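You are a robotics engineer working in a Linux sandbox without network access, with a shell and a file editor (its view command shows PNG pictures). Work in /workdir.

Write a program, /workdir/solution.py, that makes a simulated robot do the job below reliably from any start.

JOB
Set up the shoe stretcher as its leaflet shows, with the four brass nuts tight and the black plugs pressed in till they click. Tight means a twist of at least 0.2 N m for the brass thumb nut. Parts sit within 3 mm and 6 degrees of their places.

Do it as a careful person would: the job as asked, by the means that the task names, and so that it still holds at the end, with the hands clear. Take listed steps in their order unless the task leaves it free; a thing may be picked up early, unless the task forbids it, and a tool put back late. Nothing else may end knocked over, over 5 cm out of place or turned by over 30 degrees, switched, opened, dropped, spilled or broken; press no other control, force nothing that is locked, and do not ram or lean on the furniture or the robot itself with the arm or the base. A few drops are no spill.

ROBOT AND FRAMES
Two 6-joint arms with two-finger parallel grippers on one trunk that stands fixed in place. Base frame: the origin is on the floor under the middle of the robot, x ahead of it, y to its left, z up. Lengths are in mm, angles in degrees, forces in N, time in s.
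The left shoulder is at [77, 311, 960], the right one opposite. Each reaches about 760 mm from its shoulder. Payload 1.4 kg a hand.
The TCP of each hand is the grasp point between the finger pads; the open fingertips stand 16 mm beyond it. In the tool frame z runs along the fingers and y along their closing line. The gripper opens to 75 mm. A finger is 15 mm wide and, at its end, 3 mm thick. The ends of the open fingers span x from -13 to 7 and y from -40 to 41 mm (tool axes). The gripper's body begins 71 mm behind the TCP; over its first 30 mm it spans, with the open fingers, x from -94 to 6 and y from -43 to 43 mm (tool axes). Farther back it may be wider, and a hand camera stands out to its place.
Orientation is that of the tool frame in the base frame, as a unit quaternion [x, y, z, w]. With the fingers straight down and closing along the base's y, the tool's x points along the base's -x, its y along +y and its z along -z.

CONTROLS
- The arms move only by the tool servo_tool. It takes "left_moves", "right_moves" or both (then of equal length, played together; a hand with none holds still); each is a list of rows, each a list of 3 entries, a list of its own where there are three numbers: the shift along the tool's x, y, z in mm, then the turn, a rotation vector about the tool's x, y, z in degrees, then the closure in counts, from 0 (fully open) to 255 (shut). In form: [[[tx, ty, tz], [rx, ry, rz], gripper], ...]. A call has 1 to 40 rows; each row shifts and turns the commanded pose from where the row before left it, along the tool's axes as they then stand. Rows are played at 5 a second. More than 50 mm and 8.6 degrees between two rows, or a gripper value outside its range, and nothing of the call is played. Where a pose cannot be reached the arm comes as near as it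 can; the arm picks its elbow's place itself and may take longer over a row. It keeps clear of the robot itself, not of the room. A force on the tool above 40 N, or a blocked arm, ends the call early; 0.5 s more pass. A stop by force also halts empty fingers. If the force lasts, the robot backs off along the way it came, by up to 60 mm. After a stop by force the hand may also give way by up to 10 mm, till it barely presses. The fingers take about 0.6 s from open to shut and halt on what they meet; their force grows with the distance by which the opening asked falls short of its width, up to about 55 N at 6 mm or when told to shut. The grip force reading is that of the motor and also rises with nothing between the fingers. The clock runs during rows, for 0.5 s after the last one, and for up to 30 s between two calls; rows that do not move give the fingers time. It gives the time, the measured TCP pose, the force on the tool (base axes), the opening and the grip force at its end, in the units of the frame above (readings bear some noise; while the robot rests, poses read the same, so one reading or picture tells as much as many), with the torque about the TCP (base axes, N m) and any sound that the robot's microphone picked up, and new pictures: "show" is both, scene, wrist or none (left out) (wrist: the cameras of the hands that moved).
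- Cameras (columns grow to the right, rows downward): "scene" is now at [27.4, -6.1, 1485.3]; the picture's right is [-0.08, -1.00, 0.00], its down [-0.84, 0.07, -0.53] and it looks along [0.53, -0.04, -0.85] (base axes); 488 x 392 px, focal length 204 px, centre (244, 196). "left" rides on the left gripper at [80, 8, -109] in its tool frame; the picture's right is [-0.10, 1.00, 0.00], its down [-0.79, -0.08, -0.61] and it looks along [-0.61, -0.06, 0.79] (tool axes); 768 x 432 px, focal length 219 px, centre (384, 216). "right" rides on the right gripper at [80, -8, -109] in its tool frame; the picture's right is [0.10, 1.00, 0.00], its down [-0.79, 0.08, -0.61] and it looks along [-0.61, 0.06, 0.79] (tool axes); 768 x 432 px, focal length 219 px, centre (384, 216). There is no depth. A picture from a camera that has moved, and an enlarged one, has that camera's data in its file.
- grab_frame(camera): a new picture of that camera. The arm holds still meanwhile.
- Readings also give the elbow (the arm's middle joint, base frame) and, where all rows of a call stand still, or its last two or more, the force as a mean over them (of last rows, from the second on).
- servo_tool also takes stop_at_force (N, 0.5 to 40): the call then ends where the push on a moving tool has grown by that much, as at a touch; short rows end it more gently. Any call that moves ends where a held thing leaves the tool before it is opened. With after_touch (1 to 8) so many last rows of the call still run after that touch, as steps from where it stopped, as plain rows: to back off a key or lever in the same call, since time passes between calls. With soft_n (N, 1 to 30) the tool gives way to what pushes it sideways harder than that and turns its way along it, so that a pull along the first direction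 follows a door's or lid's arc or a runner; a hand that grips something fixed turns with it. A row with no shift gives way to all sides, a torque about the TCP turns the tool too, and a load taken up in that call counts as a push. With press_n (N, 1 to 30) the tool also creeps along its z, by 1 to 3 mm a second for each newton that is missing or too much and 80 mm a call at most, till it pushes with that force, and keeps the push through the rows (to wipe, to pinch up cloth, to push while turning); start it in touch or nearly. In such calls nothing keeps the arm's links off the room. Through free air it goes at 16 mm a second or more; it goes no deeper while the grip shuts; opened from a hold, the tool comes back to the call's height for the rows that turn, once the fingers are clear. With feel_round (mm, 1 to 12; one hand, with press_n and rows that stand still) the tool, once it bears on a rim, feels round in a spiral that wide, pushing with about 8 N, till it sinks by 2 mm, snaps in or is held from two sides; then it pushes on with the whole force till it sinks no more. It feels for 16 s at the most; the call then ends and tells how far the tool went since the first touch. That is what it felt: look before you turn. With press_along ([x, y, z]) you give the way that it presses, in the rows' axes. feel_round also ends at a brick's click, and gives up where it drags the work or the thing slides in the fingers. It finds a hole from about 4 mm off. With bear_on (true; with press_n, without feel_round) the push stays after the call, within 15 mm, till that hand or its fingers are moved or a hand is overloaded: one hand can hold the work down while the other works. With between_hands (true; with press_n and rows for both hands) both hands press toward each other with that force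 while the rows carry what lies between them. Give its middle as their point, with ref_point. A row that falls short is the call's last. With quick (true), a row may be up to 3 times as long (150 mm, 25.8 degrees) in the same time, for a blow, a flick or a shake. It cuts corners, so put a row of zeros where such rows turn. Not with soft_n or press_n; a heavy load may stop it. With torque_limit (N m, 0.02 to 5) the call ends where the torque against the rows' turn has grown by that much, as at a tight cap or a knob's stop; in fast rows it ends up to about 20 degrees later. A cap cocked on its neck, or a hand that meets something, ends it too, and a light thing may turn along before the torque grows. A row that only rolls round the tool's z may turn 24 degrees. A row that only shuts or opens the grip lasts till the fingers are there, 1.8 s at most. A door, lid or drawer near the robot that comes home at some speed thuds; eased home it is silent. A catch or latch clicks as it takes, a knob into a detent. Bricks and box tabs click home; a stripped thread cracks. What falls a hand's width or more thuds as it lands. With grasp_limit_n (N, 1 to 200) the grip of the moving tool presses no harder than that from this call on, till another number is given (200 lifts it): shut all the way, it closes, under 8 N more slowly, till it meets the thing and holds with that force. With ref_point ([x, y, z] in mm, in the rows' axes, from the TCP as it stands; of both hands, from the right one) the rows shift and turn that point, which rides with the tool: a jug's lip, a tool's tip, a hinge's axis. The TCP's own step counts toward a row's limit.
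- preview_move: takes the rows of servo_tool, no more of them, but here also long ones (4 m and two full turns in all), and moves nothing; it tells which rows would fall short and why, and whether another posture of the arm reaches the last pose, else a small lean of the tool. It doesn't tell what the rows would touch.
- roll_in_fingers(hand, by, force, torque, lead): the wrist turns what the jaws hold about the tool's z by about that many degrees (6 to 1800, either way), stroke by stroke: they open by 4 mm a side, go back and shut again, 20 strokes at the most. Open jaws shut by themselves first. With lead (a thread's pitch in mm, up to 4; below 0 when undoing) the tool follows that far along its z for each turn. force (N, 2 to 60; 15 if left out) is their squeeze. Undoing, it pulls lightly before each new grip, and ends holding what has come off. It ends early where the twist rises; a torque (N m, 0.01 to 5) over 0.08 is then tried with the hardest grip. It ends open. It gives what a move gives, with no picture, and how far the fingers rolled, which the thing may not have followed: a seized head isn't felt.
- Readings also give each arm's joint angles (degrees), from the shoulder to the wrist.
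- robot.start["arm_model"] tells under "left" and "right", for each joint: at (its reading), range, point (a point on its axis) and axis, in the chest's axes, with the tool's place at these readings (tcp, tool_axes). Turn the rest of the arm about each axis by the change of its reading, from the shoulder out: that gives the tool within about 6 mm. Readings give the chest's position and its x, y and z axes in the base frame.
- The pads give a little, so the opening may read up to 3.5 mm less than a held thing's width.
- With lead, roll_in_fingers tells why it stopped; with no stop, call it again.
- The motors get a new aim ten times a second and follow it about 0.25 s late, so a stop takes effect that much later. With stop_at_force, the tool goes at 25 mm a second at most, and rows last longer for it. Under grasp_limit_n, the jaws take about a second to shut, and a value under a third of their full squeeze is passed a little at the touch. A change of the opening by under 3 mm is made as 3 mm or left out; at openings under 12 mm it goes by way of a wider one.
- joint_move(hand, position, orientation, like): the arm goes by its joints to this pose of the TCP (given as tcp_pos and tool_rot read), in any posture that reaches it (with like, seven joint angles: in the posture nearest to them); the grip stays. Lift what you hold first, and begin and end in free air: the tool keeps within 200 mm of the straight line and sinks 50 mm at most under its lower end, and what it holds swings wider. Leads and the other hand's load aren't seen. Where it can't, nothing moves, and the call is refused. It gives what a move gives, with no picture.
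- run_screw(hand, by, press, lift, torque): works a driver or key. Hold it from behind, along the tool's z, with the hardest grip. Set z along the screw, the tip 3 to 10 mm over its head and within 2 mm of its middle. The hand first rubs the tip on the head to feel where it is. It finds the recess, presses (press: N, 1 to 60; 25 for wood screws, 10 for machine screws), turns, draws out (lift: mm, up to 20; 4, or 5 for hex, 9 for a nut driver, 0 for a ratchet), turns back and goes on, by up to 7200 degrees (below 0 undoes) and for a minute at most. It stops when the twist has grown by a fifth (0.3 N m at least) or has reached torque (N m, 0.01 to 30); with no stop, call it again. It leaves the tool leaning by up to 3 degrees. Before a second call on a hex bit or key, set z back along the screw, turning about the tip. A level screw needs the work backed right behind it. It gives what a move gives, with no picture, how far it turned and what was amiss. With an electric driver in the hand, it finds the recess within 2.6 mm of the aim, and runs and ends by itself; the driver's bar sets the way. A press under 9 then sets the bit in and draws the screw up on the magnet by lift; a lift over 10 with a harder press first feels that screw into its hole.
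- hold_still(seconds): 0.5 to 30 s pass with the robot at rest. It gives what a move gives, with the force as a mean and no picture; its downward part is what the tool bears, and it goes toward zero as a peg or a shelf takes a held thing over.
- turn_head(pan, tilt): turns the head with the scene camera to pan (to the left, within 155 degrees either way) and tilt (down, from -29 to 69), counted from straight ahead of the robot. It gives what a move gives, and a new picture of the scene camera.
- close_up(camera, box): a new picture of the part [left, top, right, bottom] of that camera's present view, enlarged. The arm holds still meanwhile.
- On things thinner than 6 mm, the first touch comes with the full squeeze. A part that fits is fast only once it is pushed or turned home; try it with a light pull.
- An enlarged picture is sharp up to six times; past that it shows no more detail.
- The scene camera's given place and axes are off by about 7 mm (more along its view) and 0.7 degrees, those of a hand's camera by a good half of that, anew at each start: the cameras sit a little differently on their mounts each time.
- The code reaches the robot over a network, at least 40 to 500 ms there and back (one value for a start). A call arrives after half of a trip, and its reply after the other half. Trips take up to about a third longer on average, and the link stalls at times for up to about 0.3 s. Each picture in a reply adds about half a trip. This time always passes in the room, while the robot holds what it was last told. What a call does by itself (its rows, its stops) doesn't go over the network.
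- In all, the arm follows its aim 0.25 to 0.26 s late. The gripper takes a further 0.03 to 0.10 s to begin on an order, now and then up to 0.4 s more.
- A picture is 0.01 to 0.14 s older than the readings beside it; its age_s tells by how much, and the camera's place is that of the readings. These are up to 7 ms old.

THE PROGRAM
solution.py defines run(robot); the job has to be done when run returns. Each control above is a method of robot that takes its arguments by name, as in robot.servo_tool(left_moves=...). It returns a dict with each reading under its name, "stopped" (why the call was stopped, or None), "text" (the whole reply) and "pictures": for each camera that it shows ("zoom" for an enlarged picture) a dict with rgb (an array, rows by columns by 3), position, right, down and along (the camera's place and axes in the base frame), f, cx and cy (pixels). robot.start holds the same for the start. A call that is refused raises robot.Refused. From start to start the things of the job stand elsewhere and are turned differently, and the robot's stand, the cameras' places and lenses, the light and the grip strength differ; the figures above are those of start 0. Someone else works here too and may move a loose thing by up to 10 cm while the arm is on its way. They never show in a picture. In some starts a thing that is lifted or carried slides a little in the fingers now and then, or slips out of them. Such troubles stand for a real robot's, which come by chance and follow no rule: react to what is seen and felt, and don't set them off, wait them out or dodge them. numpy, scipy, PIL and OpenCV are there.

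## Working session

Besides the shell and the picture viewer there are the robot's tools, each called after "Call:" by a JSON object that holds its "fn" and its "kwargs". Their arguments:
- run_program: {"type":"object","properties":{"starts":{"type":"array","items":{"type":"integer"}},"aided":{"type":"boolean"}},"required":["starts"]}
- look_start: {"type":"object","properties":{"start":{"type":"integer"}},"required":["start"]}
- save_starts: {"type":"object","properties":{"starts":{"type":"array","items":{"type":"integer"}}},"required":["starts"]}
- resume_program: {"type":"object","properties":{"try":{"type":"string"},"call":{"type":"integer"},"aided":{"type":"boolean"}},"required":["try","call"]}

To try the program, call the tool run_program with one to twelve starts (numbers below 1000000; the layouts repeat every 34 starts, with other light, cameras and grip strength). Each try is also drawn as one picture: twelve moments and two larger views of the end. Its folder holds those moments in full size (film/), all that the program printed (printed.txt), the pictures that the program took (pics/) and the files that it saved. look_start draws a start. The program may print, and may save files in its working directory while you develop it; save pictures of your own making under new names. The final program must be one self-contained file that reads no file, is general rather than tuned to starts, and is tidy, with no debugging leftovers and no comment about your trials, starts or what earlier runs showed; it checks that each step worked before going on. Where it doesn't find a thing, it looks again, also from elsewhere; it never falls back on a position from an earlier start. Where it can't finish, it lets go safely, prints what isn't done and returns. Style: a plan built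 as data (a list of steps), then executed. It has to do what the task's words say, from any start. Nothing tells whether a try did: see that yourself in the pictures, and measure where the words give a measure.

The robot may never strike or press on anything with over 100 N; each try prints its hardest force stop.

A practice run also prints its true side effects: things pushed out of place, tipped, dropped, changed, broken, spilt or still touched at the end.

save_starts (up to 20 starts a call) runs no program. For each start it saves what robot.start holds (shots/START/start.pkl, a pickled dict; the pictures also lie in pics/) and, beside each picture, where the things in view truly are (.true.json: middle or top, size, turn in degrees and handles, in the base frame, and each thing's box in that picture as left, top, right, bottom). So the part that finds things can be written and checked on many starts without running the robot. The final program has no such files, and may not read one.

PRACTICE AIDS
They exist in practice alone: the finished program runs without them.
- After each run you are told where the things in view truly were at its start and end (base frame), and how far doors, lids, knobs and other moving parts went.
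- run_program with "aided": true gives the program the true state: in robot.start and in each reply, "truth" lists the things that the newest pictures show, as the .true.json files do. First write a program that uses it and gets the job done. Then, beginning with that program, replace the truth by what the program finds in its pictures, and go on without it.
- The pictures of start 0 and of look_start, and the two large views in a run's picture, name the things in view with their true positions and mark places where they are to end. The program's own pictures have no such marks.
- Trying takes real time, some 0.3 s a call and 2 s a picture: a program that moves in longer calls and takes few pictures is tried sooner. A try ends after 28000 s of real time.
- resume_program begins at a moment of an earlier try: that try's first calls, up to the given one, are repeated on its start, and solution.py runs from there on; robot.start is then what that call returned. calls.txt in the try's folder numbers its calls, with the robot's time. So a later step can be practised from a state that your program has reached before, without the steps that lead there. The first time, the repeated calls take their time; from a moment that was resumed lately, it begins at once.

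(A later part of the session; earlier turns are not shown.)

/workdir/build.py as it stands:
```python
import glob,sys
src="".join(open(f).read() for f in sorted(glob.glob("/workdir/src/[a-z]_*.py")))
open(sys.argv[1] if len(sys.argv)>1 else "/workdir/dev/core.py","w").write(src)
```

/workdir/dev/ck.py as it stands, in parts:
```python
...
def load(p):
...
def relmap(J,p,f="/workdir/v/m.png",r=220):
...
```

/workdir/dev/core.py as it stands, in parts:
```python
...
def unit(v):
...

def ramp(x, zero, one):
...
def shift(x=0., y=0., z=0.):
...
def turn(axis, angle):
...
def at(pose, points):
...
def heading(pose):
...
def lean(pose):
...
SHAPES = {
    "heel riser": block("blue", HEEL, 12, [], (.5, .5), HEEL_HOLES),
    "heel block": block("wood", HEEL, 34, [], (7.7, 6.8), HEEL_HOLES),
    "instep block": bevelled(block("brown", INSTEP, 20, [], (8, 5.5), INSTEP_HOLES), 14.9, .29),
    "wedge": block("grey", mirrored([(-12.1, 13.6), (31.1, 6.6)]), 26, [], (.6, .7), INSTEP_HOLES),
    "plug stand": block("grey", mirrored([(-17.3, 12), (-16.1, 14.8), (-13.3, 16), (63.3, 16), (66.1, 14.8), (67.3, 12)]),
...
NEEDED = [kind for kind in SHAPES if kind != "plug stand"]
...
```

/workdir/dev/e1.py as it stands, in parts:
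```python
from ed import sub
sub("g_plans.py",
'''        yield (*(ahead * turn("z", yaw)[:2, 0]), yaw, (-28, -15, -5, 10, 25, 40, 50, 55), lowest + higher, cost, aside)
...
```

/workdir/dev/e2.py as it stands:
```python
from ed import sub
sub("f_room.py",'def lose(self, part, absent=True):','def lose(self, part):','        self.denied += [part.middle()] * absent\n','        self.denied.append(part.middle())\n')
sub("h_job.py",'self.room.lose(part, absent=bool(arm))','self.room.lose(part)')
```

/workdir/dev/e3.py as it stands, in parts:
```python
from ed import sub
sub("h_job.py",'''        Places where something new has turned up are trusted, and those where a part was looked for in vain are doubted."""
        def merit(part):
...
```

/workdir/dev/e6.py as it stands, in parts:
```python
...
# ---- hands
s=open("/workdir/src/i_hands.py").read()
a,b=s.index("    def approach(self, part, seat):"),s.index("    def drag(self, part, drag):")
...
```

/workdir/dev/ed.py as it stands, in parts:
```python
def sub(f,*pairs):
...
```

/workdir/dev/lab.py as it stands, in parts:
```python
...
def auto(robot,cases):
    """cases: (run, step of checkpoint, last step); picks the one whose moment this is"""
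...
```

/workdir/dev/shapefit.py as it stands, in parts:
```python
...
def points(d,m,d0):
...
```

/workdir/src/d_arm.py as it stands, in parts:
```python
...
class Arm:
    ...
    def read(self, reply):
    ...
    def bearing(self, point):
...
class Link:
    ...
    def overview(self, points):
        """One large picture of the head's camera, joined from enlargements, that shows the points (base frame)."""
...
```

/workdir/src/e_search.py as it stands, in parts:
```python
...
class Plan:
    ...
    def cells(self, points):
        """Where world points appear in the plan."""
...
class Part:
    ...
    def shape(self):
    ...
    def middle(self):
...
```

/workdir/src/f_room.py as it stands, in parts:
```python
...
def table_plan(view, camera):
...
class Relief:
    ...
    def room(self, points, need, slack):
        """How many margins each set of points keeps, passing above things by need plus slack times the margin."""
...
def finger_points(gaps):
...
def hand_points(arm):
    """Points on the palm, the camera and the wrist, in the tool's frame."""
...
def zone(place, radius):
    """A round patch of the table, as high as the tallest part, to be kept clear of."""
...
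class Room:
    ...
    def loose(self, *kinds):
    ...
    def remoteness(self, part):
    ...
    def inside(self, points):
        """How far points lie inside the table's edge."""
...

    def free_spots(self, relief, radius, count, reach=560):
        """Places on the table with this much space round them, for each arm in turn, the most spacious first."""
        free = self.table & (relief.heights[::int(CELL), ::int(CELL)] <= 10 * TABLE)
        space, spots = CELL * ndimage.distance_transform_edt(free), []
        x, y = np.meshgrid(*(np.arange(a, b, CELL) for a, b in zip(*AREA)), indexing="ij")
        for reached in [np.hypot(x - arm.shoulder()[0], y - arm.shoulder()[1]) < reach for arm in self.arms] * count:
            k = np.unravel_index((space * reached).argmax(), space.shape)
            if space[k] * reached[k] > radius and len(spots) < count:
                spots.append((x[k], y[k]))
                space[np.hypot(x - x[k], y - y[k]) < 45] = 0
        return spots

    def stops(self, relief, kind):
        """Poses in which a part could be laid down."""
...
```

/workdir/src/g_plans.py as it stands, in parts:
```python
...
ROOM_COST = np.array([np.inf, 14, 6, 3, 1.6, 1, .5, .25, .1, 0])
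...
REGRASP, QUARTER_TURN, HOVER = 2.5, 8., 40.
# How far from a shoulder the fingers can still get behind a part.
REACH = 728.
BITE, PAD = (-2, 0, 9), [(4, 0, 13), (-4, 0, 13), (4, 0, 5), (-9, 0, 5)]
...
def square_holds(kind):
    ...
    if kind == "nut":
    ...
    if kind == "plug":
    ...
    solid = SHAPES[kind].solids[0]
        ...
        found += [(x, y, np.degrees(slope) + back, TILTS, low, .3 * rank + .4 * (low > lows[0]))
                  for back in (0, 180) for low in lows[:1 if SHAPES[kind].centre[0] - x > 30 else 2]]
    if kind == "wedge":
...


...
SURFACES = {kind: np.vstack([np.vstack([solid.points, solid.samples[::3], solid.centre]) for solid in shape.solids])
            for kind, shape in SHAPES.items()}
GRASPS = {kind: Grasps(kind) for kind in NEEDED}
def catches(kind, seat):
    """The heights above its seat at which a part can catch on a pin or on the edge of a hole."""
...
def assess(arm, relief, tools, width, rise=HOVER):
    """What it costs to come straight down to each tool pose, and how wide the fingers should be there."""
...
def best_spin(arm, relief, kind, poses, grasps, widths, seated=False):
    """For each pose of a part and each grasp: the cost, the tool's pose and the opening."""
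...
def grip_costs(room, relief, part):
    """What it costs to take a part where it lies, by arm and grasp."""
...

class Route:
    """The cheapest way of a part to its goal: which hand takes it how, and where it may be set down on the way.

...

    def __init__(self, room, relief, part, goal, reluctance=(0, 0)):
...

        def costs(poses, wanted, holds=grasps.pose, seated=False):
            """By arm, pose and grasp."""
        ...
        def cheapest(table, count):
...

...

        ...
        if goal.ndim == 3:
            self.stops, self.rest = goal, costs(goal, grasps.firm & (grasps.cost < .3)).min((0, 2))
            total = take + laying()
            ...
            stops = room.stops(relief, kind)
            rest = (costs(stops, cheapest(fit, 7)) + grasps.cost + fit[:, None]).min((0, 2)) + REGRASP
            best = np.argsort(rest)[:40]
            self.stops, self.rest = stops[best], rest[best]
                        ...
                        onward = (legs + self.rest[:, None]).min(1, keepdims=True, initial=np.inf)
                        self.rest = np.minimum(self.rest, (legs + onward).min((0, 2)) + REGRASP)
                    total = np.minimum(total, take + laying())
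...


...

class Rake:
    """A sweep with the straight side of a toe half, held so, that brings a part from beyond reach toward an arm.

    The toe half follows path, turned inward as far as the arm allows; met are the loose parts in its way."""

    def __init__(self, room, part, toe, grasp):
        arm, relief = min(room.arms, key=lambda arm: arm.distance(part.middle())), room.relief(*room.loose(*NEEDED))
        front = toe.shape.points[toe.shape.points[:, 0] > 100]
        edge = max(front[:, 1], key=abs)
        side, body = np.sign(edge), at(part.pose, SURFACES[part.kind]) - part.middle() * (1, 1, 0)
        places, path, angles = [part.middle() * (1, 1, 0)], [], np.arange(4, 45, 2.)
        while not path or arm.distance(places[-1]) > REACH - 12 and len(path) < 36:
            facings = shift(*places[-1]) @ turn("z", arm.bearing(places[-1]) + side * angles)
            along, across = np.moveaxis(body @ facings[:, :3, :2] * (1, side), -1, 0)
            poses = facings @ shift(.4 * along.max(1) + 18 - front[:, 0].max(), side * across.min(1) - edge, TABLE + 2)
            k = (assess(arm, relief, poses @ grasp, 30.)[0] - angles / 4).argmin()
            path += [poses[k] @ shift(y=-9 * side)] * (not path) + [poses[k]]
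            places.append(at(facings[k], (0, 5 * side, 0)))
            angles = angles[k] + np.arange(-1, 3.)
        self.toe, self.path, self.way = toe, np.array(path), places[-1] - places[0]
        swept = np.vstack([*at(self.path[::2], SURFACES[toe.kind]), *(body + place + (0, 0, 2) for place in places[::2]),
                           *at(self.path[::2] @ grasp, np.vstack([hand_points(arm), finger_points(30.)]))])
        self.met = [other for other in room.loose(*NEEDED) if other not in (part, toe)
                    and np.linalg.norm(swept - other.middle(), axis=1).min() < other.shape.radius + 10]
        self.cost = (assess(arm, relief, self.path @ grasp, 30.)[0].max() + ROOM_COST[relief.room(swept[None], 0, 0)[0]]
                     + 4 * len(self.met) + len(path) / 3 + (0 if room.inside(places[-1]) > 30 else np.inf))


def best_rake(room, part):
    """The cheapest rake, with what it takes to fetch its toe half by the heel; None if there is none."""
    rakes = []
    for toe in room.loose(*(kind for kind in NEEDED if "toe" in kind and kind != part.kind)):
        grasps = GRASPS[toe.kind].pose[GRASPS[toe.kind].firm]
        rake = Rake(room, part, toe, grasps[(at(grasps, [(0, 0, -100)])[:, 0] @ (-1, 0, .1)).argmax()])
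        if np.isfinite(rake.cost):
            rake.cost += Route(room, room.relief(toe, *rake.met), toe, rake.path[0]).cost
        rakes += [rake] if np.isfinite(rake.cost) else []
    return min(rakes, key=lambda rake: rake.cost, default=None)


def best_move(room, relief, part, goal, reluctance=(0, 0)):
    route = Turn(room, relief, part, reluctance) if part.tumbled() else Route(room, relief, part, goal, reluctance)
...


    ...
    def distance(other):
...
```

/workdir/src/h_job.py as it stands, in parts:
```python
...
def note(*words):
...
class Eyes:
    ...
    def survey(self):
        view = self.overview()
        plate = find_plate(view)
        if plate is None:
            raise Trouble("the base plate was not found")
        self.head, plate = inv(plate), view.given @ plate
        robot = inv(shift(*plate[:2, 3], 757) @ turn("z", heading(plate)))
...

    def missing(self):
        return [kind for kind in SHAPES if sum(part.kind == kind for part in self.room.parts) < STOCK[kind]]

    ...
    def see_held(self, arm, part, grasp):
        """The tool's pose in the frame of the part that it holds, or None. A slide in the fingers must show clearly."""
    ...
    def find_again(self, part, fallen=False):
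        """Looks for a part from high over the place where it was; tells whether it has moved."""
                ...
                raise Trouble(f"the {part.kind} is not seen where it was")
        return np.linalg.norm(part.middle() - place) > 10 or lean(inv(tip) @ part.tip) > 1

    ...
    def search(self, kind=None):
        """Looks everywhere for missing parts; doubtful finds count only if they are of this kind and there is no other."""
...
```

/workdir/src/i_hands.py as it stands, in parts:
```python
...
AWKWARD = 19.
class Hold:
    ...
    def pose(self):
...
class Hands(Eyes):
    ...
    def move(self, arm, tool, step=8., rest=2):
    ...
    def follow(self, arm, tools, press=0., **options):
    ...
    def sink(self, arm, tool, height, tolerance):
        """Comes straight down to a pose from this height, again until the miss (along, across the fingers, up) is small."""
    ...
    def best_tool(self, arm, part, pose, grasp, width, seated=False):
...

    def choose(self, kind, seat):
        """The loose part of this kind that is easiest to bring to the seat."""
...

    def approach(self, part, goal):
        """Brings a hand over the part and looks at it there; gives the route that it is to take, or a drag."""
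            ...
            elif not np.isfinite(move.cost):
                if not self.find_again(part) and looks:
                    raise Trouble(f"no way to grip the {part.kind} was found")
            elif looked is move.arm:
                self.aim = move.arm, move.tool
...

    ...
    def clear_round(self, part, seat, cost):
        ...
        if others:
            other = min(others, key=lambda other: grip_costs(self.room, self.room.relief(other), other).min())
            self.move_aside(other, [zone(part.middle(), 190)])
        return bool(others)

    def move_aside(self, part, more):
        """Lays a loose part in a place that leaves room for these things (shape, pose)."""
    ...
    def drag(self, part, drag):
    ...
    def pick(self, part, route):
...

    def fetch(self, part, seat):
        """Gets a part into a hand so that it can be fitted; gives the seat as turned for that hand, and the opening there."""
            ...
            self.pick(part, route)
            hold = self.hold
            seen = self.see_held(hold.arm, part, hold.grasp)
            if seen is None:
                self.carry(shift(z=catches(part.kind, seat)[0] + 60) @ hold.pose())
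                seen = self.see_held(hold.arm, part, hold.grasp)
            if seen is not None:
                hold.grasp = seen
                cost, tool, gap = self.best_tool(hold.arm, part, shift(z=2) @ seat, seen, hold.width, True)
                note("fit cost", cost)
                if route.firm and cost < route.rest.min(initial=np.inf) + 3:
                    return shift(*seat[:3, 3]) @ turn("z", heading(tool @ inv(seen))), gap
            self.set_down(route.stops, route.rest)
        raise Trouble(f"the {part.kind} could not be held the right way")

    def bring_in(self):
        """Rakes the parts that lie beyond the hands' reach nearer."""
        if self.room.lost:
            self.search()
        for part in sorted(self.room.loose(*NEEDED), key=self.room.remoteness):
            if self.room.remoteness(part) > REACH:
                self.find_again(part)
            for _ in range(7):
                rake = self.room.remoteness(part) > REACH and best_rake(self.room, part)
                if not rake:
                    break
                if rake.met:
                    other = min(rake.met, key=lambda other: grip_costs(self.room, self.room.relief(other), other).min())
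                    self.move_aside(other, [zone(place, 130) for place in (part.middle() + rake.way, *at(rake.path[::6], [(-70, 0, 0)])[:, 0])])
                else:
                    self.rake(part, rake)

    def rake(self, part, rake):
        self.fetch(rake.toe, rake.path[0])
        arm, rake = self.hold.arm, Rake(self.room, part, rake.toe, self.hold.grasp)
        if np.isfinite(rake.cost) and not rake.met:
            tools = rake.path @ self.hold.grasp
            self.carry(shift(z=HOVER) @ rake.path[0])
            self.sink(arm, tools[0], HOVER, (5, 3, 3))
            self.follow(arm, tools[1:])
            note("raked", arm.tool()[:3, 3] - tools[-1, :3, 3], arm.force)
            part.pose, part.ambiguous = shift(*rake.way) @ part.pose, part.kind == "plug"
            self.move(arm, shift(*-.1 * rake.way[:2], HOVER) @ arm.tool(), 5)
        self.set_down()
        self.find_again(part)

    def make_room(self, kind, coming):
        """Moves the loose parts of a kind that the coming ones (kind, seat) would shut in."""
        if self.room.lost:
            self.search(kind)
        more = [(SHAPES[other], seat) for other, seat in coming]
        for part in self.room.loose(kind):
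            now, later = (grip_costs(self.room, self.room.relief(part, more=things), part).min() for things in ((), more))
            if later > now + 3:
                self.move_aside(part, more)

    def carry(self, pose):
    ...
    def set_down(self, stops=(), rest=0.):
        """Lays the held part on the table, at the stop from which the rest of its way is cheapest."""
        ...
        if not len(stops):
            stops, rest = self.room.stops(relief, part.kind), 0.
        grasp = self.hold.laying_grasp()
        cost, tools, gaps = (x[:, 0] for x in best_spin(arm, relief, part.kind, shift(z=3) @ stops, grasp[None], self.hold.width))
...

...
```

```bash
cd /workdir && cat dev/ed.py && python3 - <<'E'
import sys,re; sys.path.insert(0,"dev")
from ed import sub
s=open("src/g_plans.py").read()
a=s.index("class Rake:"); b=s.index("def best_move(")
new='''class Rake:
    """A sweep with the straight side of a toe half, held so, that brings a far part toward an arm.

    The toe half follows path, turned inward as far as the arm allows; met are the loose parts in its way."""

    def __init__(self, room, part, toe, grasp):
        arm, relief = min(room.arms, key=lambda arm: arm.distance(part.middle())), room.relief(*room.loose(*NEEDED))
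        front = toe.shape.points[toe.shape.points[:, 0] > 100]
        edge = max(front[:, 1], key=abs)
        side, body = np.sign(edge), at(part.pose, SURFACES[part.kind]) - part.middle() * (1, 1, 0)
        place, steps, angles = part.middle() * (1, 1, 0), [], np.arange(4, 45, 2.)
        while len(steps) < 5 or arm.distance(place) > NEAR - 22 and len(steps) < 48:
            facings = shift(*place) @ turn("z", arm.bearing(place) + side * angles)
            along, across = np.moveaxis(body @ facings[:, :3, :2] * (1, side), -1, 0)
            poses = facings @ shift(.4 * along.max(1) + 18 - front[:, 0].max(), side * across.min(1) - edge, TABLE + 2)
            k = (assess(arm, relief, poses @ grasp, 30.)[0] - angles / 4).argmin()
            steps += [(poses[k] @ shift(y=-9 * side), place)] * (not steps) + [(poses[k], place)]
            place, angles = at(facings[k], (0, 5 * side, 0)), angles[k] + np.arange(-1, 3.)
        path, places = (np.array(column) for column in zip(*steps))
        swept = np.concatenate([at(path, SURFACES[toe.kind]), body + places[:, None] + (0, 0, 2),
                                at(path @ grasp, np.vstack([hand_points(arm), finger_points(30.)]))], 1)
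        others = [other for other in room.loose(*NEEDED) if other not in (part, toe)]
        met = np.array([np.linalg.norm(swept - other.middle(), axis=2).min(1) < other.shape.radius + 10 for other in others])
        met = np.maximum.accumulate(met.reshape(-1, len(path)), 1)
        cost = assess(arm, relief, path @ grasp, 30.)[0] + ROOM_COST[relief.room(swept, 0, 0)]
        cost = np.maximum.accumulate(np.where(room.inside(places) > 40, cost, np.inf)) + 4 * met.sum(0)
        cost += [max(arm.distance(place) - NEAR + 20, 0) / 2 + k / 10 for k, place in enumerate(places)]
        last = 4 + cost[4:].argmin()
        self.cost, self.arm, self.toe, self.path = cost[last], arm, toe, path[:last + 1]
        self.way, self.met = places[last] - places[0], [other for other, hit in zip(others, met[:, last]) if hit]


def best_rake(room, part):
    """The cheapest rake, with what it takes to fetch its toe half by the heel; None if there is none."""
    rakes = [Rake(room, part, toe, grasp) for toe in room.loose(*(kind for kind in NEEDED if "toe" in kind and kind != part.kind))
             for grasp in GRASPS[toe.kind].pose[GRASPS[toe.kind].firm] if grasp[0, 2] > .74 and at(grasp, BITE)[0] < 40]
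    best, least = None, np.inf
    for rake in sorted(rakes, key=lambda rake: rake.cost):
        if rake.cost + 5 < least:
            cost = rake.cost + Route(room, room.relief(rake.toe, *rake.met), rake.toe, rake.path[0]).cost
            best, least = (rake, cost) if cost < least else (best, least)
    return best


'''
open("src/g_plans.py","w").write(s[:a]+new+s[b:])
sub("g_plans.py",'''# How far from a shoulder the fingers can still get behind a part.
REACH = 728.''','''# How far from a shoulder the fingers can still get behind a part, and how far they can grip one.
REACH, NEAR = 728., 692.''')
sub("g_plans.py",'''self.stops, self.rest = goal, costs(goal, grasps.firm & (grasps.cost < .3)).min((0, 2))''','''self.stops, self.rest = goal, costs(goal, grasps.firm & (grasps.cost < .3)).min((0, 2)) + room.risk(kind, goal)''')
sub("g_plans.py",'''            rest = (costs(stops, cheapest(fit, 7)) + grasps.cost + fit[:, None]).min((0, 2)) + REGRASP
''','''            toll = REGRASP + room.risk(kind, stops)
            rest = (costs(stops, cheapest(fit, 7)) + grasps.cost + fit[:, None]).min((0, 2)) + toll
''')
sub("g_plans.py","(legs + onward).min((0, 2)) + REGRASP)","(legs + onward).min((0, 2)) + toll[k])")
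sub("f_room.py",'''    def free_spots(self''','''    def risk(self, kind, poses):
        """A cost for laying a part where it could fall off the table if it slipped."""
        return 3 * ramp(self.inside(at(poses, [SHAPES[kind].centre])[:, 0]) - SHAPES[kind].radius, 90, 20)

    def free_spots(self''')
s=open("src/i_hands.py").read()
a=s.index("    def bring_in(self):"); b=s.index("    def make_room(")
new='''    def bring_in(self):
        """Rakes the parts that lie beyond the hands' reach near enough to be gripped."""
        if self.room.lost:
            self.search()
        for part in sorted(self.room.loose(*NEEDED), key=self.room.remoteness):
            if self.room.remoteness(part) > REACH - 5 or part.far:
                self.find_again(part)
                part.far |= self.room.remoteness(part) > REACH
            for _ in range(10):
                rake = part.far and self.room.remoteness(part) > NEAR and best_rake(self.room, part)
                if not rake:
                    break
                if rake.met:
                    places = part.middle() + rake.way, *at(rake.path[::6], [(-70, 0, 0)])[:, 0]
                    self.move_aside(self.handiest(rake.met), [zone(place, 130) for place in places])
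                else:
                    self.rake(part, rake)

    def rake(self, part, planned):
        """Takes the toe half, and sweeps the part in with it if the hold allows that."""
        route = self.approach(planned.toe, planned.path[0])
        if isinstance(route, Drag):
            return self.drag(planned.toe, route)
        self.pick(planned.toe, route)
        seen = self.check_hold(planned.path[0])
        rake = Rake(self.room, part, planned.toe, self.hold.grasp)
        note("rake", seen, rake.cost, planned.cost, rake.way, [other.kind for other in rake.met])
        if not (seen and rake.arm is route.arm and rake.cost < planned.cost + 8 and not rake.met):
            return self.set_down(route.stops, route.rest)
        tools = rake.path @ self.hold.grasp
        self.carry(shift(z=HOVER) @ rake.path[0])
        self.sink(rake.arm, tools[0], HOVER, (5, 3, 3))
        self.follow(rake.arm, tools[1:])
        note("raked", rake.arm.tool()[:3, 3] - tools[-1, :3, 3], rake.arm.force)
        part.pose, part.ambiguous = shift(*rake.way) @ part.pose, part.kind == "plug"
        self.move(rake.arm, shift(*-8 * unit(rake.way)[:2], HOVER) @ rake.arm.tool(), 5)
        self.set_down()
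        self.find_again(part)

'''
open("src/i_hands.py","w").write(s[:a]+new+s[b:])
sub("i_hands.py",'''            hold = self.hold
            seen = self.see_held(hold.arm, part, hold.grasp)
            if seen is None:
                self.carry(shift(z=catches(part.kind, seat)[0] + 60) @ hold.pose())
                seen = self.see_held(hold.arm, part, hold.grasp)
            if seen is not None:
                hold.grasp = seen
                cost, tool, gap = self.best_tool(hold.arm, part, shift(z=2) @ seat, seen, hold.width, True)
                note("fit cost", cost)
                if route.firm and cost < route.rest.min(initial=np.inf) + 3:
                    return shift(*seat[:3, 3]) @ turn("z", heading(tool @ inv(seen))), gap
''','''            hold = self.hold
            if self.check_hold(seat):
                cost, tool, gap = self.best_tool(hold.arm, part, shift(z=2) @ seat, hold.grasp, hold.width, True)
                note("fit cost", cost)
                if route.firm and cost < route.rest.min(initial=np.inf) + 3:
                    return shift(*seat[:3, 3]) @ turn("z", heading(tool @ inv(hold.grasp))), gap
''')
sub("i_hands.py",'''    def fetch(self, part, seat):''','''    def check_hold(self, seat):
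        """Measures how the part lies in the hand, from higher up if need be; tells whether it is seen there."""
        hold = self.hold
        seen = self.see_held(hold.arm, hold.part, hold.grasp)
        if seen is None:
            self.carry(shift(z=catches(hold.part.kind, seat)[0] + 60) @ hold.pose())
            seen = self.see_held(hold.arm, hold.part, hold.grasp)
        if seen is not None:
            hold.grasp = seen
        return seen is not None

    def fetch(self, part, seat):''')
sub("i_hands.py",'''            other = min(others, key=lambda other: grip_costs(self.room, self.room.relief(other), other).min())
            self.move_aside(other, [zone(part.middle(), 190)])
''','''            self.move_aside(self.handiest(others), [zone(part.middle(), 190)])
''')
sub("i_hands.py",'''    def choose(self, kind, seat):''','''    def handiest(self, parts):
        return min(parts, key=lambda part: grip_costs(self.room, self.room.relief(part), part).min())

    def choose(self, kind, seat):''')
sub("i_hands.py",'''            stops, rest = self.room.stops(relief, part.kind), 0.
''','''            stops = self.room.stops(relief, part.kind)
            rest = np.minimum(Route(self.room, relief, part, stops).rest, AWKWARD)
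''')
sub("i_hands.py",'''                if not self.find_again(part) and looks:
''','''                if not self.find_again(part) and looks:
                    self.resurvey()
''')
sub("h_job.py",'''        view = self.overview()
        places = [place[:2] for place in self.room.lost]
        self.room.plan, self.room.lost = table_plan(view, self.head), []
        self.room.survey()
''','''        view = self.resurvey()
        places, self.room.lost = [place[:2] for place in self.room.lost], []
''')
sub("h_job.py",'''    def missing(self):''','''    def resurvey(self):
        """Maps the unknown things on the table anew."""
        view = self.overview()
        self.room.plan = table_plan(view, self.head)
        self.room.survey()
        return view

    def missing(self):''')
sub("h_job.py",'''        return np.linalg.norm(part.middle() - place) > 10 or lean''','''        if self.room.clutter[self.room.cells(part.middle())] > TABLE:
            self.resurvey()
        return np.linalg.norm(part.middle() - place) > 10 or lean''')
E
grep -n "class Part" -A32 src/e_search.py; grep -n "def distance" -A3 src/d_arm.py
```

```text
def sub(f,*pairs):
    s=open('/workdir/src/'+f).read()
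    for a,b in zip(pairs[::2],pairs[1::2]):
        assert s.count(a)==1,(f,a,s.count(a))
        s=s.replace(a,b)
    open('/workdir/src/'+f,'w').write(s)
184:class Part:
185-    """A part of the kit. Tip is how it leans from lying flat; a plug is ambiguous until its two ends are told apart."""
186-
187-    def __init__(self, kind, pose, tip=np.eye(4), merit=1.):
188-        self.kind, self.pose, self.tip, self.merit = kind, pose, tip, merit
189-        self.fitted, self.ambiguous = False, kind == "plug"
190-
191-    @property
192-    def shape(self):
193-        return SHAPES[self.kind]
194-
195-    def middle(self):
196-        return at(self.pose, self.shape.centre)
197-
198-    def tumbled(self):
199-        return lean(self.tip) > (60 if self.kind == "plug" else 1)
200-
201-    def echoes(self, other, eye):
202-        """Whether the two could be one and the same thing to a camera at eye."""
203-        aside = np.linalg.norm(np.cross(unit(self.middle() - eye), other.middle() - eye))
204-        return self.shape.solids[0].stuff == other.shape.solids[0].stuff and aside < min(.6 * self.shape.radius, 15)
205-
206-    def overlaps(self, other):
207-        return any((solid.planes @ np.append(at(inv(a.pose), b.middle()), 1)).max() < 5
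208-                   for a, b in ((self, other), (other, self)) for solid in a.shape.solids)
209-
210-
211-def ways_to_lie(kinds, upset=()):
212-    """Each kind flat on the table, and those that may have fallen in any way and on other things too: kind, tip and rises."""
213-    return [*((kind, np.eye(4), (0, 9, 17, 29, 43) if kind in upset else (0,)) for kind in kinds),
214-            *((kind, tip, (0, 17)) for kind in kinds if kind in upset for tip in LIES[kind].tips)]
215-
216-
197:    def distance(self, point):
198-        return np.linalg.norm((point - self.shoulder())[:2])
199-
200-    def bearing(self, point):
```

```bash
cd /workdir && python3 - <<'E'
import sys,re; sys.path.insert(0,"dev")
from ed import sub
sub("g_plans.py",'''self.stops, self.rest = goal, costs(goal, grasps.firm & (grasps.cost < .3)).min((0, 2)) + room.risk(kind, goal)''','''self.stops, self.rest = goal, stop_costs(room, relief, kind, goal)''',
'''class Route:
''','''def stop_costs(room, relief, kind, stops):
    """What it costs to leave a part at each of these stops and take it firmly later."""
    grasps = GRASPS[kind]
    k = grasps.firm & (grasps.cost < .3)
    costs = [best_spin(arm, relief, kind, stops, grasps.pose[k], grasps.width[k])[0] for arm in room.arms]
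    return np.min(costs, (0, 2)) + room.risk(kind, stops)


class Route:
''')
sub("i_hands.py","np.minimum(Route(self.room, relief, part, stops).rest, AWKWARD)","np.minimum(stop_costs(self.room, relief, part.kind, stops), AWKWARD)",
'''            if self.room.remoteness(part) > REACH - 5 or part.far:
                self.find_again(part)
                part.far |= self.room.remoteness(part) > REACH
            for _ in range(10):
                rake = part.far and self.room.remoteness(part) > NEAR and best_rake(self.room, part)
''','''            if self.room.remoteness(part) > REACH:
                self.find_again(part)
            for _ in range(10 if self.room.remoteness(part) > REACH else 0):
                rake = self.room.remoteness(part) > NEAR and best_rake(self.room, part)
''')
E
python3 build.py; cd dev; cat > rk.py <<'E'
from ck import *
import sys,time
for p in sys.argv[1:]:
    J=load(p); room=J.room
    print(stop_costs(room,room.relief(),"nut",np.zeros((0,4,4))))
    for part in room.loose(*NEEDED):
        if room.remoteness(part)>REACH-15:
            print(p,part.kind,"remote %.0f"%room.remoteness(part)); t=time.time()
            r=best_rake(room,part); print("  BEST",r and (r.toe.kind,r.cost,r.way,len(r.path),[m.kind for m in r.met]),time.time()-t)
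            for toe in room.loose(*(k for k in NEEDED if "toe" in k)):
                G=GRASPS[toe.kind]
                for g in G.pose[G.firm]:
                    if not(g[0,2]>.74 and at(g,BITE)[0]<40): continue
                    r=Rake(room,part,toe,g)
                    if np.isfinite(r.cost):
                        R=Route(room,room.relief(toe,*r.met),toe,r.path[0])
                        print("   ",toe.kind,at(g,BITE).round(),"lean %.0f"%(180-lean(g)),"rake %.1f"%r.cost,"n",len(r.path),"way",r.way,"end %.0f"%r.arm.distance(part.middle()+r.way),"met",[m.kind for m in r.met],"route %.1f"%R.cost,"x",at(R.grasp,BITE)[0].round(), "lean %.0f"%(180-lean(R.grasp)))
E
python3 rk.py 078_start103/ck/s3 078_start93/ck/s3
```

```text
[]
078_start103/ck/s3 plug remote 764
  BEST None 3.4592435359954834
078_start103/ck/s3 wedge remote 734
  BEST ('right inner toe', np.float64(15.900210746900338), array([ -56.8, -137.3,    0. ]), 32, ['instep block', 'right outer toe']) 5.876408815383911
    left outer toe [34. -2. 19.] lean 50 rake 32.7 n 30 way [ -25.9 -136.8    0. ] end 704 met ['instep block', 'right outer toe', 'right inner toe'] route 13.3 x 45.0 lean 50
    left outer toe [34. -2. 19.] lean 55 rake 26.1 n 31 way [ -48.2 -135.4    0. ] end 682 met ['instep block', 'right outer toe', 'right inner toe'] route 20.4 x 45.0 lean 50
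    left outer toe [34. -2. 24.] lean 50 rake 32.9 n 30 way [ -25.5 -136.9    0. ] end 705 met ['instep block', 'right outer toe', 'right inner toe'] route 13.3 x 45.0 lean 50
    left outer toe [34. -2. 24.] lean 55 rake 25.2 n 31 way [ -47.8 -135.6    0. ] end 682 met ['instep block', 'right outer toe', 'right inner toe'] route 20.4 x 45.0 lean 50
    left outer toe [18. -2. 19.] lean 50 rake 23.5 n 31 way [ -48.8 -135.3    0. ] end 682 met ['instep block', 'right outer toe', 'right inner toe'] route 20.4 x 45.0 lean 50
    left outer toe [18. -2. 19.] lean 55 rake 22.5 n 30 way [ -58. -126.    0.] end 672 met ['instep block', 'right outer toe', 'right inner toe'] route inf x 45.0 lean 30
    right outer toe [34.  2. 19.] lean 50 rake 38.2 n 14 way [-16.5  57.6   0. ] end 726 met ['heel block', 'instep block'] route 4.1 x 34.0 lean 50
    right outer toe [34.  2. 19.] lean 55 rake 35.2 n 15 way [-26.5  59.2   0. ] end 717 met ['heel block', 'instep block'] route 5.6 x 34.0 lean 55
    right outer toe [34.  2. 24.] lean 50 rake 38.4 n 14 way [-16.3  57.7   0. ] end 727 met ['heel block', 'instep block'] route 4.1 x 34.0 lean 50
    right outer toe [34.  2. 24.] lean 55 rake 33.9 n 15 way [-26.4  59.3   0. ] end 717 met ['heel block', 'instep block'] route 5.6 x 34.0 lean 55
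    right outer toe [18.  2. 19.] lean 50 rake 33.4 n 15 way [-26.6  59.2   0. ] end 717 met ['heel block', 'instep block'] route 5.6 x 34.0 lean 55
    right outer toe [18.  2. 19.] lean 55 rake 31.5 n 16 way [-35.7  60.    0. ] end 708 met ['heel block', 'instep block'] route 14.8 x 18.0 lean 55
    right inner toe [20. -1. 19.] lean 50 rake 15.9 n 32 way [ -56.8 -137.3    0. ] end 674 met ['instep block', 'right outer toe'] route 16.9 x 74.0 lean 40
    right inner toe [20. -1. 19.] lean 55 rake 17.6 n 29 way [ -59.  -120.1    0. ] end 670 met ['instep block', 'right outer toe'] route 28.7 x 74.0 lean 40
    left inner toe [20.  1. 19.] lean 50 rake 32.3 n 16 way [-32.   62.1   0. ] end 712 met ['heel block', 'instep block'] route 31.5 x 59.0 lean 28
    left inner toe [20.  1. 19.] lean 55 rake 29.8 n 16 way [-37.8  58.7   0. ] end 706 met ['heel block', 'instep block'] route 39.0 x 59.0 lean 28
[]
078_start93/ck/s3 wedge remote 734
  BEST ('left outer toe', np.float64(31.776705001969713), array([ -8.5, -39.1,   0. ]), 10, ['instep block']) 5.129926681518555
    left outer toe [34. -2. 19.] lean 50 rake 35.1 n 10 way [ -4.9 -39.7   0. ] end 726 met ['instep block'] route 8.2 x 45.0 lean 20
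    left outer toe [34. -2. 19.] lean 55 rake 33.6 n 10 way [ -8.5 -39.1   0. ] end 723 met ['instep block'] route 8.8 x 45.0 lean 20
    left outer toe [34. -2. 24.] lean 50 rake 34.4 n 10 way [ -4.7 -39.7   0. ] end 727 met ['instep block'] route 7.5 x 45.0 lean 20
    left outer toe [34. -2. 24.] lean 55 rake 32.2 n 10 way [ -8.5 -39.1   0. ] end 723 met ['instep block'] route 8.8 x 45.0 lean 20
    left outer toe [18. -2. 19.] lean 50 rake 31.8 n 10 way [ -8.5 -39.1   0. ] end 723 met ['instep block'] route 8.8 x 45.0 lean 20
    left outer toe [18. -2. 19.] lean 55 rake 31.2 n 11 way [-14.4 -42.6   0. ] end 717 met ['instep block'] route 18.0 x 45.0 lean 20
    right inner toe [20. -1. 19.] lean 50 rake 35.2 n 11 way [-11.9 -43.4   0. ] end 719 met ['instep block', 'left outer toe'] route 16.0 x 62.0 lean 45
    right inner toe [20. -1. 19.] lean 55 rake 34.5 n 11 way [-15.9 -42.1   0. ] end 715 met ['instep block', 'left outer toe'] route 23.5 x 62.0 lean 45
```

```bash
cd /workdir && python3 - <<'E'
import sys,re; sys.path.insert(0,"dev")
from ed import sub
sub("g_plans.py",'''        cost = np.maximum.accumulate(np.where(room.inside(places) > 40, cost, np.inf)) + 4 * met.sum(0)
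        cost += [max(arm.distance(place) - NEAR + 20, 0) / 2 + k / 10 for k, place in enumerate(places)]
        last = 4 + cost[4:].argmin()
''','''        cost = np.maximum.accumulate(cost) + 4 * met.sum(0) + np.arange(len(path)) / 10
        left = np.array([arm.distance(place) for place in places])
        enough = (left < (REACH if left[0] > REACH else NEAR) - 9) & (room.inside(places) > 30)
        cost += np.where(enough, np.maximum(left - NEAR + 20, 0) / 3, np.inf)
        last = cost.argmin()
''',"while len(steps) < 5 or arm.distance(place) > NEAR - 22 and len(steps) < 48:","while not steps or arm.distance(place) > NEAR - 22 and len(steps) < 48:")
E
python3 build.py; cd dev; python3 rk.py 078_start103/ck/s3 078_start93/ck/s3; cat > t.py <<'E'
from ck import *
ims=[]
for ck in ("078_start93/ck/s3","078_start103/ck/s3"):
    J=load(ck); room=J.room
    p=max(room.loose("wedge"),key=room.remoteness); ims.append(relmap(J,p,r=300))
cv2.imwrite("/workdir/v/m.png",np.hstack(ims))
E
python3 t.py
```

```text
[]
078_start103/ck/s3 plug remote 764
  BEST ('right outer toe', np.float64(21.06683089826685), array([-98.8, 201.6,   0. ]), 48, ['heel block', 'instep block', 'wedge']) 5.09079647064209
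    right outer toe [34.  2. 19.] lean 55 rake 35.9 n 48 way [-59.3 218.8   0. ] end 716 met ['heel block', 'instep block', 'wedge'] route 6.9 x 34.0 lean 55
    right outer toe [34.  2. 24.] lean 55 rake 34.9 n 48 way [-58.7 219.    0. ] end 717 met ['heel block', 'instep block', 'wedge'] route 6.9 x 34.0 lean 55
    right outer toe [18.  2. 19.] lean 50 rake 33.9 n 48 way [-60.3 218.5   0. ] end 715 met ['heel block', 'instep block', 'wedge'] route 6.9 x 34.0 lean 55
    right outer toe [18.  2. 19.] lean 55 rake 21.1 n 48 way [-98.8 201.6   0. ] end 674 met ['heel block', 'instep block', 'wedge'] route 15.1 x 18.0 lean 55
    left inner toe [20.  1. 19.] lean 50 rake 27.8 n 48 way [-76.  212.3   0. ] end 699 met ['heel block', 'instep block', 'wedge'] route 31.7 x 59.0 lean 28
    left inner toe [20.  1. 19.] lean 55 rake 19.9 n 45 way [-98.4 185.9   0. ] end 672 met ['heel block', 'instep block', 'wedge'] route 39.2 x 59.0 lean 28
078_start103/ck/s3 wedge remote 734
  BEST ('right outer toe', np.float64(25.87546905720589), array([-26.6,  59.2,   0. ]), 15, ['heel block', 'instep block']) 8.502060174942017
    left outer toe [34. -2. 19.] lean 50 rake 26.4 n 32 way [ -29.8 -146.     0. ] end 701 met ['instep block', 'right outer toe', 'right inner toe'] route 13.3 x 45.0 lean 50
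    left outer toe [34. -2. 19.] lean 55 rake 23.0 n 33 way [ -53.8 -143.8    0. ] end 677 met ['instep block', 'right outer toe', 'right inner toe'] route 20.4 x 45.0 lean 50
    left outer toe [34. -2. 24.] lean 50 rake 26.6 n 32 way [ -29.3 -146.1    0. ] end 702 met ['instep block', 'right outer toe', 'right inner toe'] route 13.3 x 45.0 lean 50
    left outer toe [34. -2. 24.] lean 55 rake 22.0 n 33 way [ -53.4 -143.9    0. ] end 678 met ['instep block', 'right outer toe', 'right inner toe'] route 20.4 x 45.0 lean 50
    left outer toe [18. -2. 19.] lean 50 rake 19.7 n 34 way [ -57.2 -147.7    0. ] end 674 met ['instep block', 'right outer toe', 'right inner toe'] route 20.4 x 45.0 lean 50
    left outer toe [18. -2. 19.] lean 55 rake 22.5 n 30 way [ -58. -126.    0.] end 672 met ['instep block', 'right outer toe', 'right inner toe'] route inf x 45.0 lean 30
    right outer toe [34.  2. 19.] lean 55 rake 27.7 n 15 way [-26.5  59.2   0. ] end 717 met ['heel block', 'instep block'] route 5.6 x 34.0 lean 55
    right outer toe [34.  2. 24.] lean 55 rake 26.4 n 15 way [-26.4  59.3   0. ] end 717 met ['heel block', 'instep block'] route 5.6 x 34.0 lean 55
    right outer toe [18.  2. 19.] lean 50 rake 25.9 n 15 way [-26.6  59.2   0. ] end 717 met ['heel block', 'instep block'] route 5.6 x 34.0 lean 55
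    right outer toe [18.  2. 19.] lean 55 rake 25.5 n 15 way [-32.7  56.    0. ] end 710 met ['heel block', 'instep block'] route 14.8 x 18.0 lean 55
    right inner toe [20. -1. 19.] lean 50 rake 15.2 n 33 way [ -59.8 -141.3    0. ] end 671 met ['instep block', 'right outer toe'] route 16.9 x 74.0 lean 40
    right inner toe [20. -1. 19.] lean 55 rake 17.6 n 29 way [ -59.  -120.1    0. ] end 670 met ['instep block', 'right outer toe'] route 28.7 x 74.0 lean 40
    left inner toe [20.  1. 19.] lean 50 rake 25.5 n 15 way [-29.3  57.9   0. ] end 714 met ['heel block', 'instep block'] route 31.5 x 59.0 lean 28
    left inner toe [20.  1. 19.] lean 55 rake 24.2 n 16 way [-37.8  58.7   0. ] end 706 met ['heel block', 'instep block'] route 39.0 x 59.0 lean 28
[]
078_start93/ck/s3 wedge remote 734
  BEST ('left outer toe', np.float64(23.728268508198177), array([-14.4, -42.6,   0. ]), 11, ['instep block']) 3.5812854766845703
    left outer toe [18. -2. 19.] lean 55 rake 23.7 n 11 way [-14.4 -42.6   0. ] end 717 met ['instep block'] route 18.0 x 45.0 lean 20
    right inner toe [20. -1. 19.] lean 55 rake 27.2 n 11 way [-15.9 -42.1   0. ] end 715 met ['instep block', 'left outer toe'] route 23.5 x 62.0 lean 45
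```

View /workdir/v/m.png

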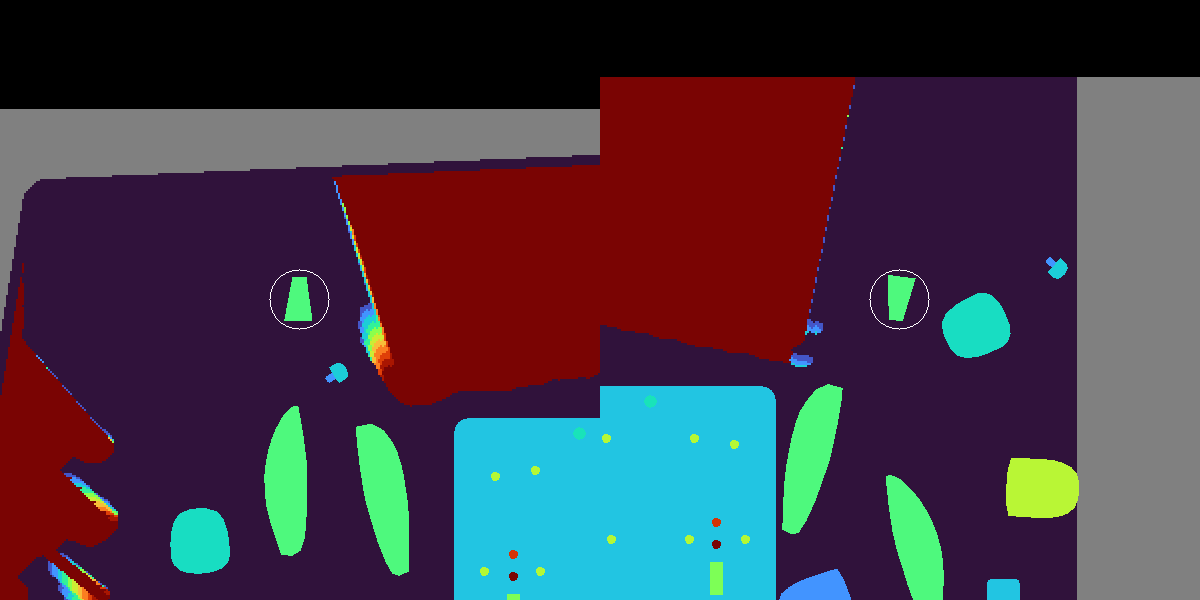

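```bash
cd /workdir && python3 - <<'E'
import sys,re; sys.path.insert(0,"dev")
from ed import sub
sub("g_plans.py","for low in lows[:1 if SHAPES[kind].centre[0] - x > 30 else 2]]","for low in (lows if x > SHAPES[kind].centre[0] - 30 else [lows[0] + 2])]")
E
python3 build.py; (cd dev; python3 rk.py 078_start103/ck/s3 078_start93/ck/s3 | grep -E "BEST|remote|18\. ")
cat > solution.py <<'E'
import sys; sys.path.insert(0,"/workdir/dev")
from lab import *
def run(robot):
    auto(robot,[("078_start103",3,8),("078_start93",3,8)])
E
```

```text
078_start103/ck/s3 plug remote 764
  BEST ('right outer toe', np.float64(20.536461568002128), array([-98.7, 201.6,   0. ]), 48, ['heel block', 'instep block', 'wedge']) 4.351380109786987
    right outer toe [18.  2. 21.] lean 50 rake 33.9 n 48 way [-60.3 218.5   0. ] end 715 met ['heel block', 'instep block', 'wedge'] route 6.9 x 34.0 lean 55
    right outer toe [18.  2. 21.] lean 55 rake 20.5 n 48 way [-98.7 201.6   0. ] end 674 met ['heel block', 'instep block', 'wedge'] route 10.9 x 18.0 lean 55
078_start103/ck/s3 wedge remote 734
  BEST ('right outer toe', np.float64(25.903413144126375), array([-26.5,  59.2,   0. ]), 15, ['heel block', 'instep block']) 7.516937255859375
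    left outer toe [18. -2. 21.] lean 50 rake 20.6 n 33 way [ -53.8 -143.8    0. ] end 677 met ['instep block', 'right outer toe', 'right inner toe'] route 20.4 x 45.0 lean 50
    left outer toe [18. -2. 21.] lean 55 rake 21.9 n 30 way [ -58. -126.    0.] end 672 met ['instep block', 'right outer toe', 'right inner toe'] route inf x 45.0 lean 30
    right outer toe [18.  2. 21.] lean 50 rake 25.9 n 15 way [-26.5  59.2   0. ] end 717 met ['heel block', 'instep block'] route 5.6 x 34.0 lean 55
    right outer toe [18.  2. 21.] lean 55 rake 24.9 n 15 way [-32.7  56.    0. ] end 710 met ['heel block', 'instep block'] route 10.6 x 18.0 lean 55
078_start93/ck/s3 wedge remote 734
  BEST ('left outer toe', np.float64(23.14254290226546), array([-14.4, -42.6,   0. ]), 11, ['instep block']) 3.5564115047454834
    left outer toe [18. -2. 21.] lean 55 rake 23.1 n 11 way [-14.4 -42.6   0. ] end 717 met ['instep block'] route 13.8 x 45.0 lean 20
```

Call:
{"fn": "resume_program", "kwargs": {"try": "078_start103", "call": 51}}

```text
start 103: the program ran to its end; ended at 951 s after 364 calls; force stops 0; side effects: none; picture: runs/079_start103/film.png
truly, at the start (base frame, mm): left outer toe half middle [597.0, 266.0, 753.0], turned -98.0 degrees; left inner toe half middle [592.0, 188.0, 753.0], turned -83.0 degrees; spreader wedge middle [473.0, 276.0, 753.0], turned 43.0 degrees; instep block middle [355.0, 452.0, 750.0], turned -5.0 degrees; heel riser middle [335.0, -16.0, 746.0], turned 180.0 degrees; heel block middle [357.0, 216.0, 757.0], turned -16.0 degrees; right outer toe half middle [515.0, -236.0, 753.0], turned -83.0 degrees; right inner toe half middle [601.0, -128.0, 753.0], turned -100.0 degrees; spreader wedge middle [761.0, -217.0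, 753.0], turned 83.0 degrees; instep block middle [733.0, -294.0, 750.0], turned 24.0 degrees; heel riser middle [454.0, -134.0, 746.0], turned -161.0 degrees; heel block middle [572.0, -361.0, 757.0], turned -3.0 degrees; pressure plug middle [342.0, 149.0, 749.0], turned 177.0 degrees; pressure plug middle [687.0, 360.0, 749.0], turned 82.0 degrees; brass thumb nut middle [387.0, 304.0, 747.0], turned -24.0 degrees; brass thumb nut middle [469.0, 169.0, 747.0], turned 61.0 degrees
truly, at the end (base frame, mm): left outer toe half middle [597.0, 266.0, 753.0], turned -98.0 degrees; left inner toe half middle [592.0, 188.0, 753.0], turned -83.0 degrees; spreader wedge middle [526.0, 96.0, 771.0], turned -91.0 degrees; instep block middle [355.0, 452.0, 750.0], turned -5.0 degrees; heel riser middle [426.0, -36.0, 764.0], turned -90.0 degrees; heel block middle [356.0, 216.0, 757.0], turned -15.0 degrees; right outer toe half middle [620.0, -194.0, 753.0], turned -30.0 degrees; right inner toe half middle [532.0, -185.0, 753.0], turned -9.0 degrees; spreader wedge middle [526.0, -36.0, 771.0], turned -90.0 degrees; instep block middle [437.0, 224.0, 750.0], turned 130.0 degrees; heel riser middle [426.0, 97.0, 764.0], turned -90.0 degrees; heel block middle [449.0, -230.0, 757.0], turned 89.0 degrees; pressure plug middle [342.0, 149.0, 749.0], turned 177.0 degrees; brass thumb nut middle [387.0, 304.0, 747.0], turned -24.0 degrees; brass thumb nut middle [469.0, 169.0, 747.0], turned 61.0 degrees; pressure plug middle [403.0, -272.0, 749.0], turned 151.0 degrees
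case ('078_start103', 3, 8) 0.0
rake in what lies out of reach: stopped in row 10 (right hand): the held thing left the tool; the commanded pose is now the measured one
rake in what lies out of reach: the arm did not get to its place
rake in what lies out of reach: the plug is not seen where it was
DONE
```

Call:
{"fn": "resume_program", "kwargs": {"try": "078_start93", "call": 60}}

```text
start 93: the program ran to its end; ended at 660 s after 215 calls; force stops 0; side effects: none; picture: runs/080_start93/film.png
truly, at the start (base frame, mm): left outer toe half middle [610.0, 373.0, 753.0], turned -82.0 degrees; left inner toe half middle [593.0, 273.0, 753.0], turned -83.0 degrees; spreader wedge middle [792.0, 360.0, 753.0], turned -92.0 degrees; instep block middle [551.0, 459.0, 750.0], turned -87.0 degrees; heel riser middle [440.0, 240.0, 746.0], turned -86.0 degrees; heel block middle [439.0, 360.0, 757.0], turned -74.0 degrees; right outer toe half middle [583.0, -163.0, 753.0], turned -85.0 degrees; right inner toe half middle [596.0, -78.0, 753.0], turned -102.0 degrees; spreader wedge middle [374.0, -189.0, 753.0], turned -140.0 degrees; instep block middle [692.0, -280.0, 750.0], turned -54.0 degrees; heel riser middle [455.0, -122.0, 746.0], turned -89.0 degrees; heel block middle [452.0, -197.0, 757.0], turned -89.0 degrees; pressure plug middle [354.0, 142.0, 749.0], turned -80.0 degrees; pressure plug middle [718.0, 323.0, 749.0], turned -54.0 degrees; brass thumb nut middle [346.0, 519.0, 747.0], turned 39.0 degrees; brass thumb nut middle [364.0, 352.0, 747.0], turned 86.0 degrees
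truly, at the end (base frame, mm): left outer toe half middle [580.0, 447.0, 753.0], turned -30.0 degrees; left inner toe half middle [593.0, 273.0, 753.0], turned -83.0 degrees; spreader wedge middle [526.0, 15.0, 771.0], turned -91.0 degrees; instep block middle [463.0, 495.0, 750.0], turned -10.0 degrees; heel riser middle [425.0, 14.0, 764.0], turned -89.0 degrees; heel block middle [439.0, 360.0, 757.0], turned -74.0 degrees; right outer toe half middle [583.0, -163.0, 753.0], turned -85.0 degrees; right inner toe half middle [596.0, -78.0, 753.0], turned -102.0 degrees; spreader wedge middle [525.0, 146.0, 771.0], turned -90.0 degrees; instep block middle [692.0, -280.0, 750.0], turned -54.0 degrees; heel riser middle [426.0, 146.0, 764.0], turned -90.0 degrees; heel block middle [452.0, -197.0, 757.0], turned -89.0 degrees; pressure plug middle [718.0, 323.0, 749.0], turned -54.0 degrees; brass thumb nut middle [346.0, 519.0, 747.0], turned 39.0 degrees; brass thumb nut middle [364.0, 352.0, 747.0], turned 86.0 degrees; pressure plug middle [529.0, -236.0, 749.0], turned 66.0 degrees
case ('078_start93', 3, 8) 0.19999999999998863
rake in what lies out of reach: stopped in row 11 (left hand): the held thing left the tool; the commanded pose is now the measured one
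DONE
```

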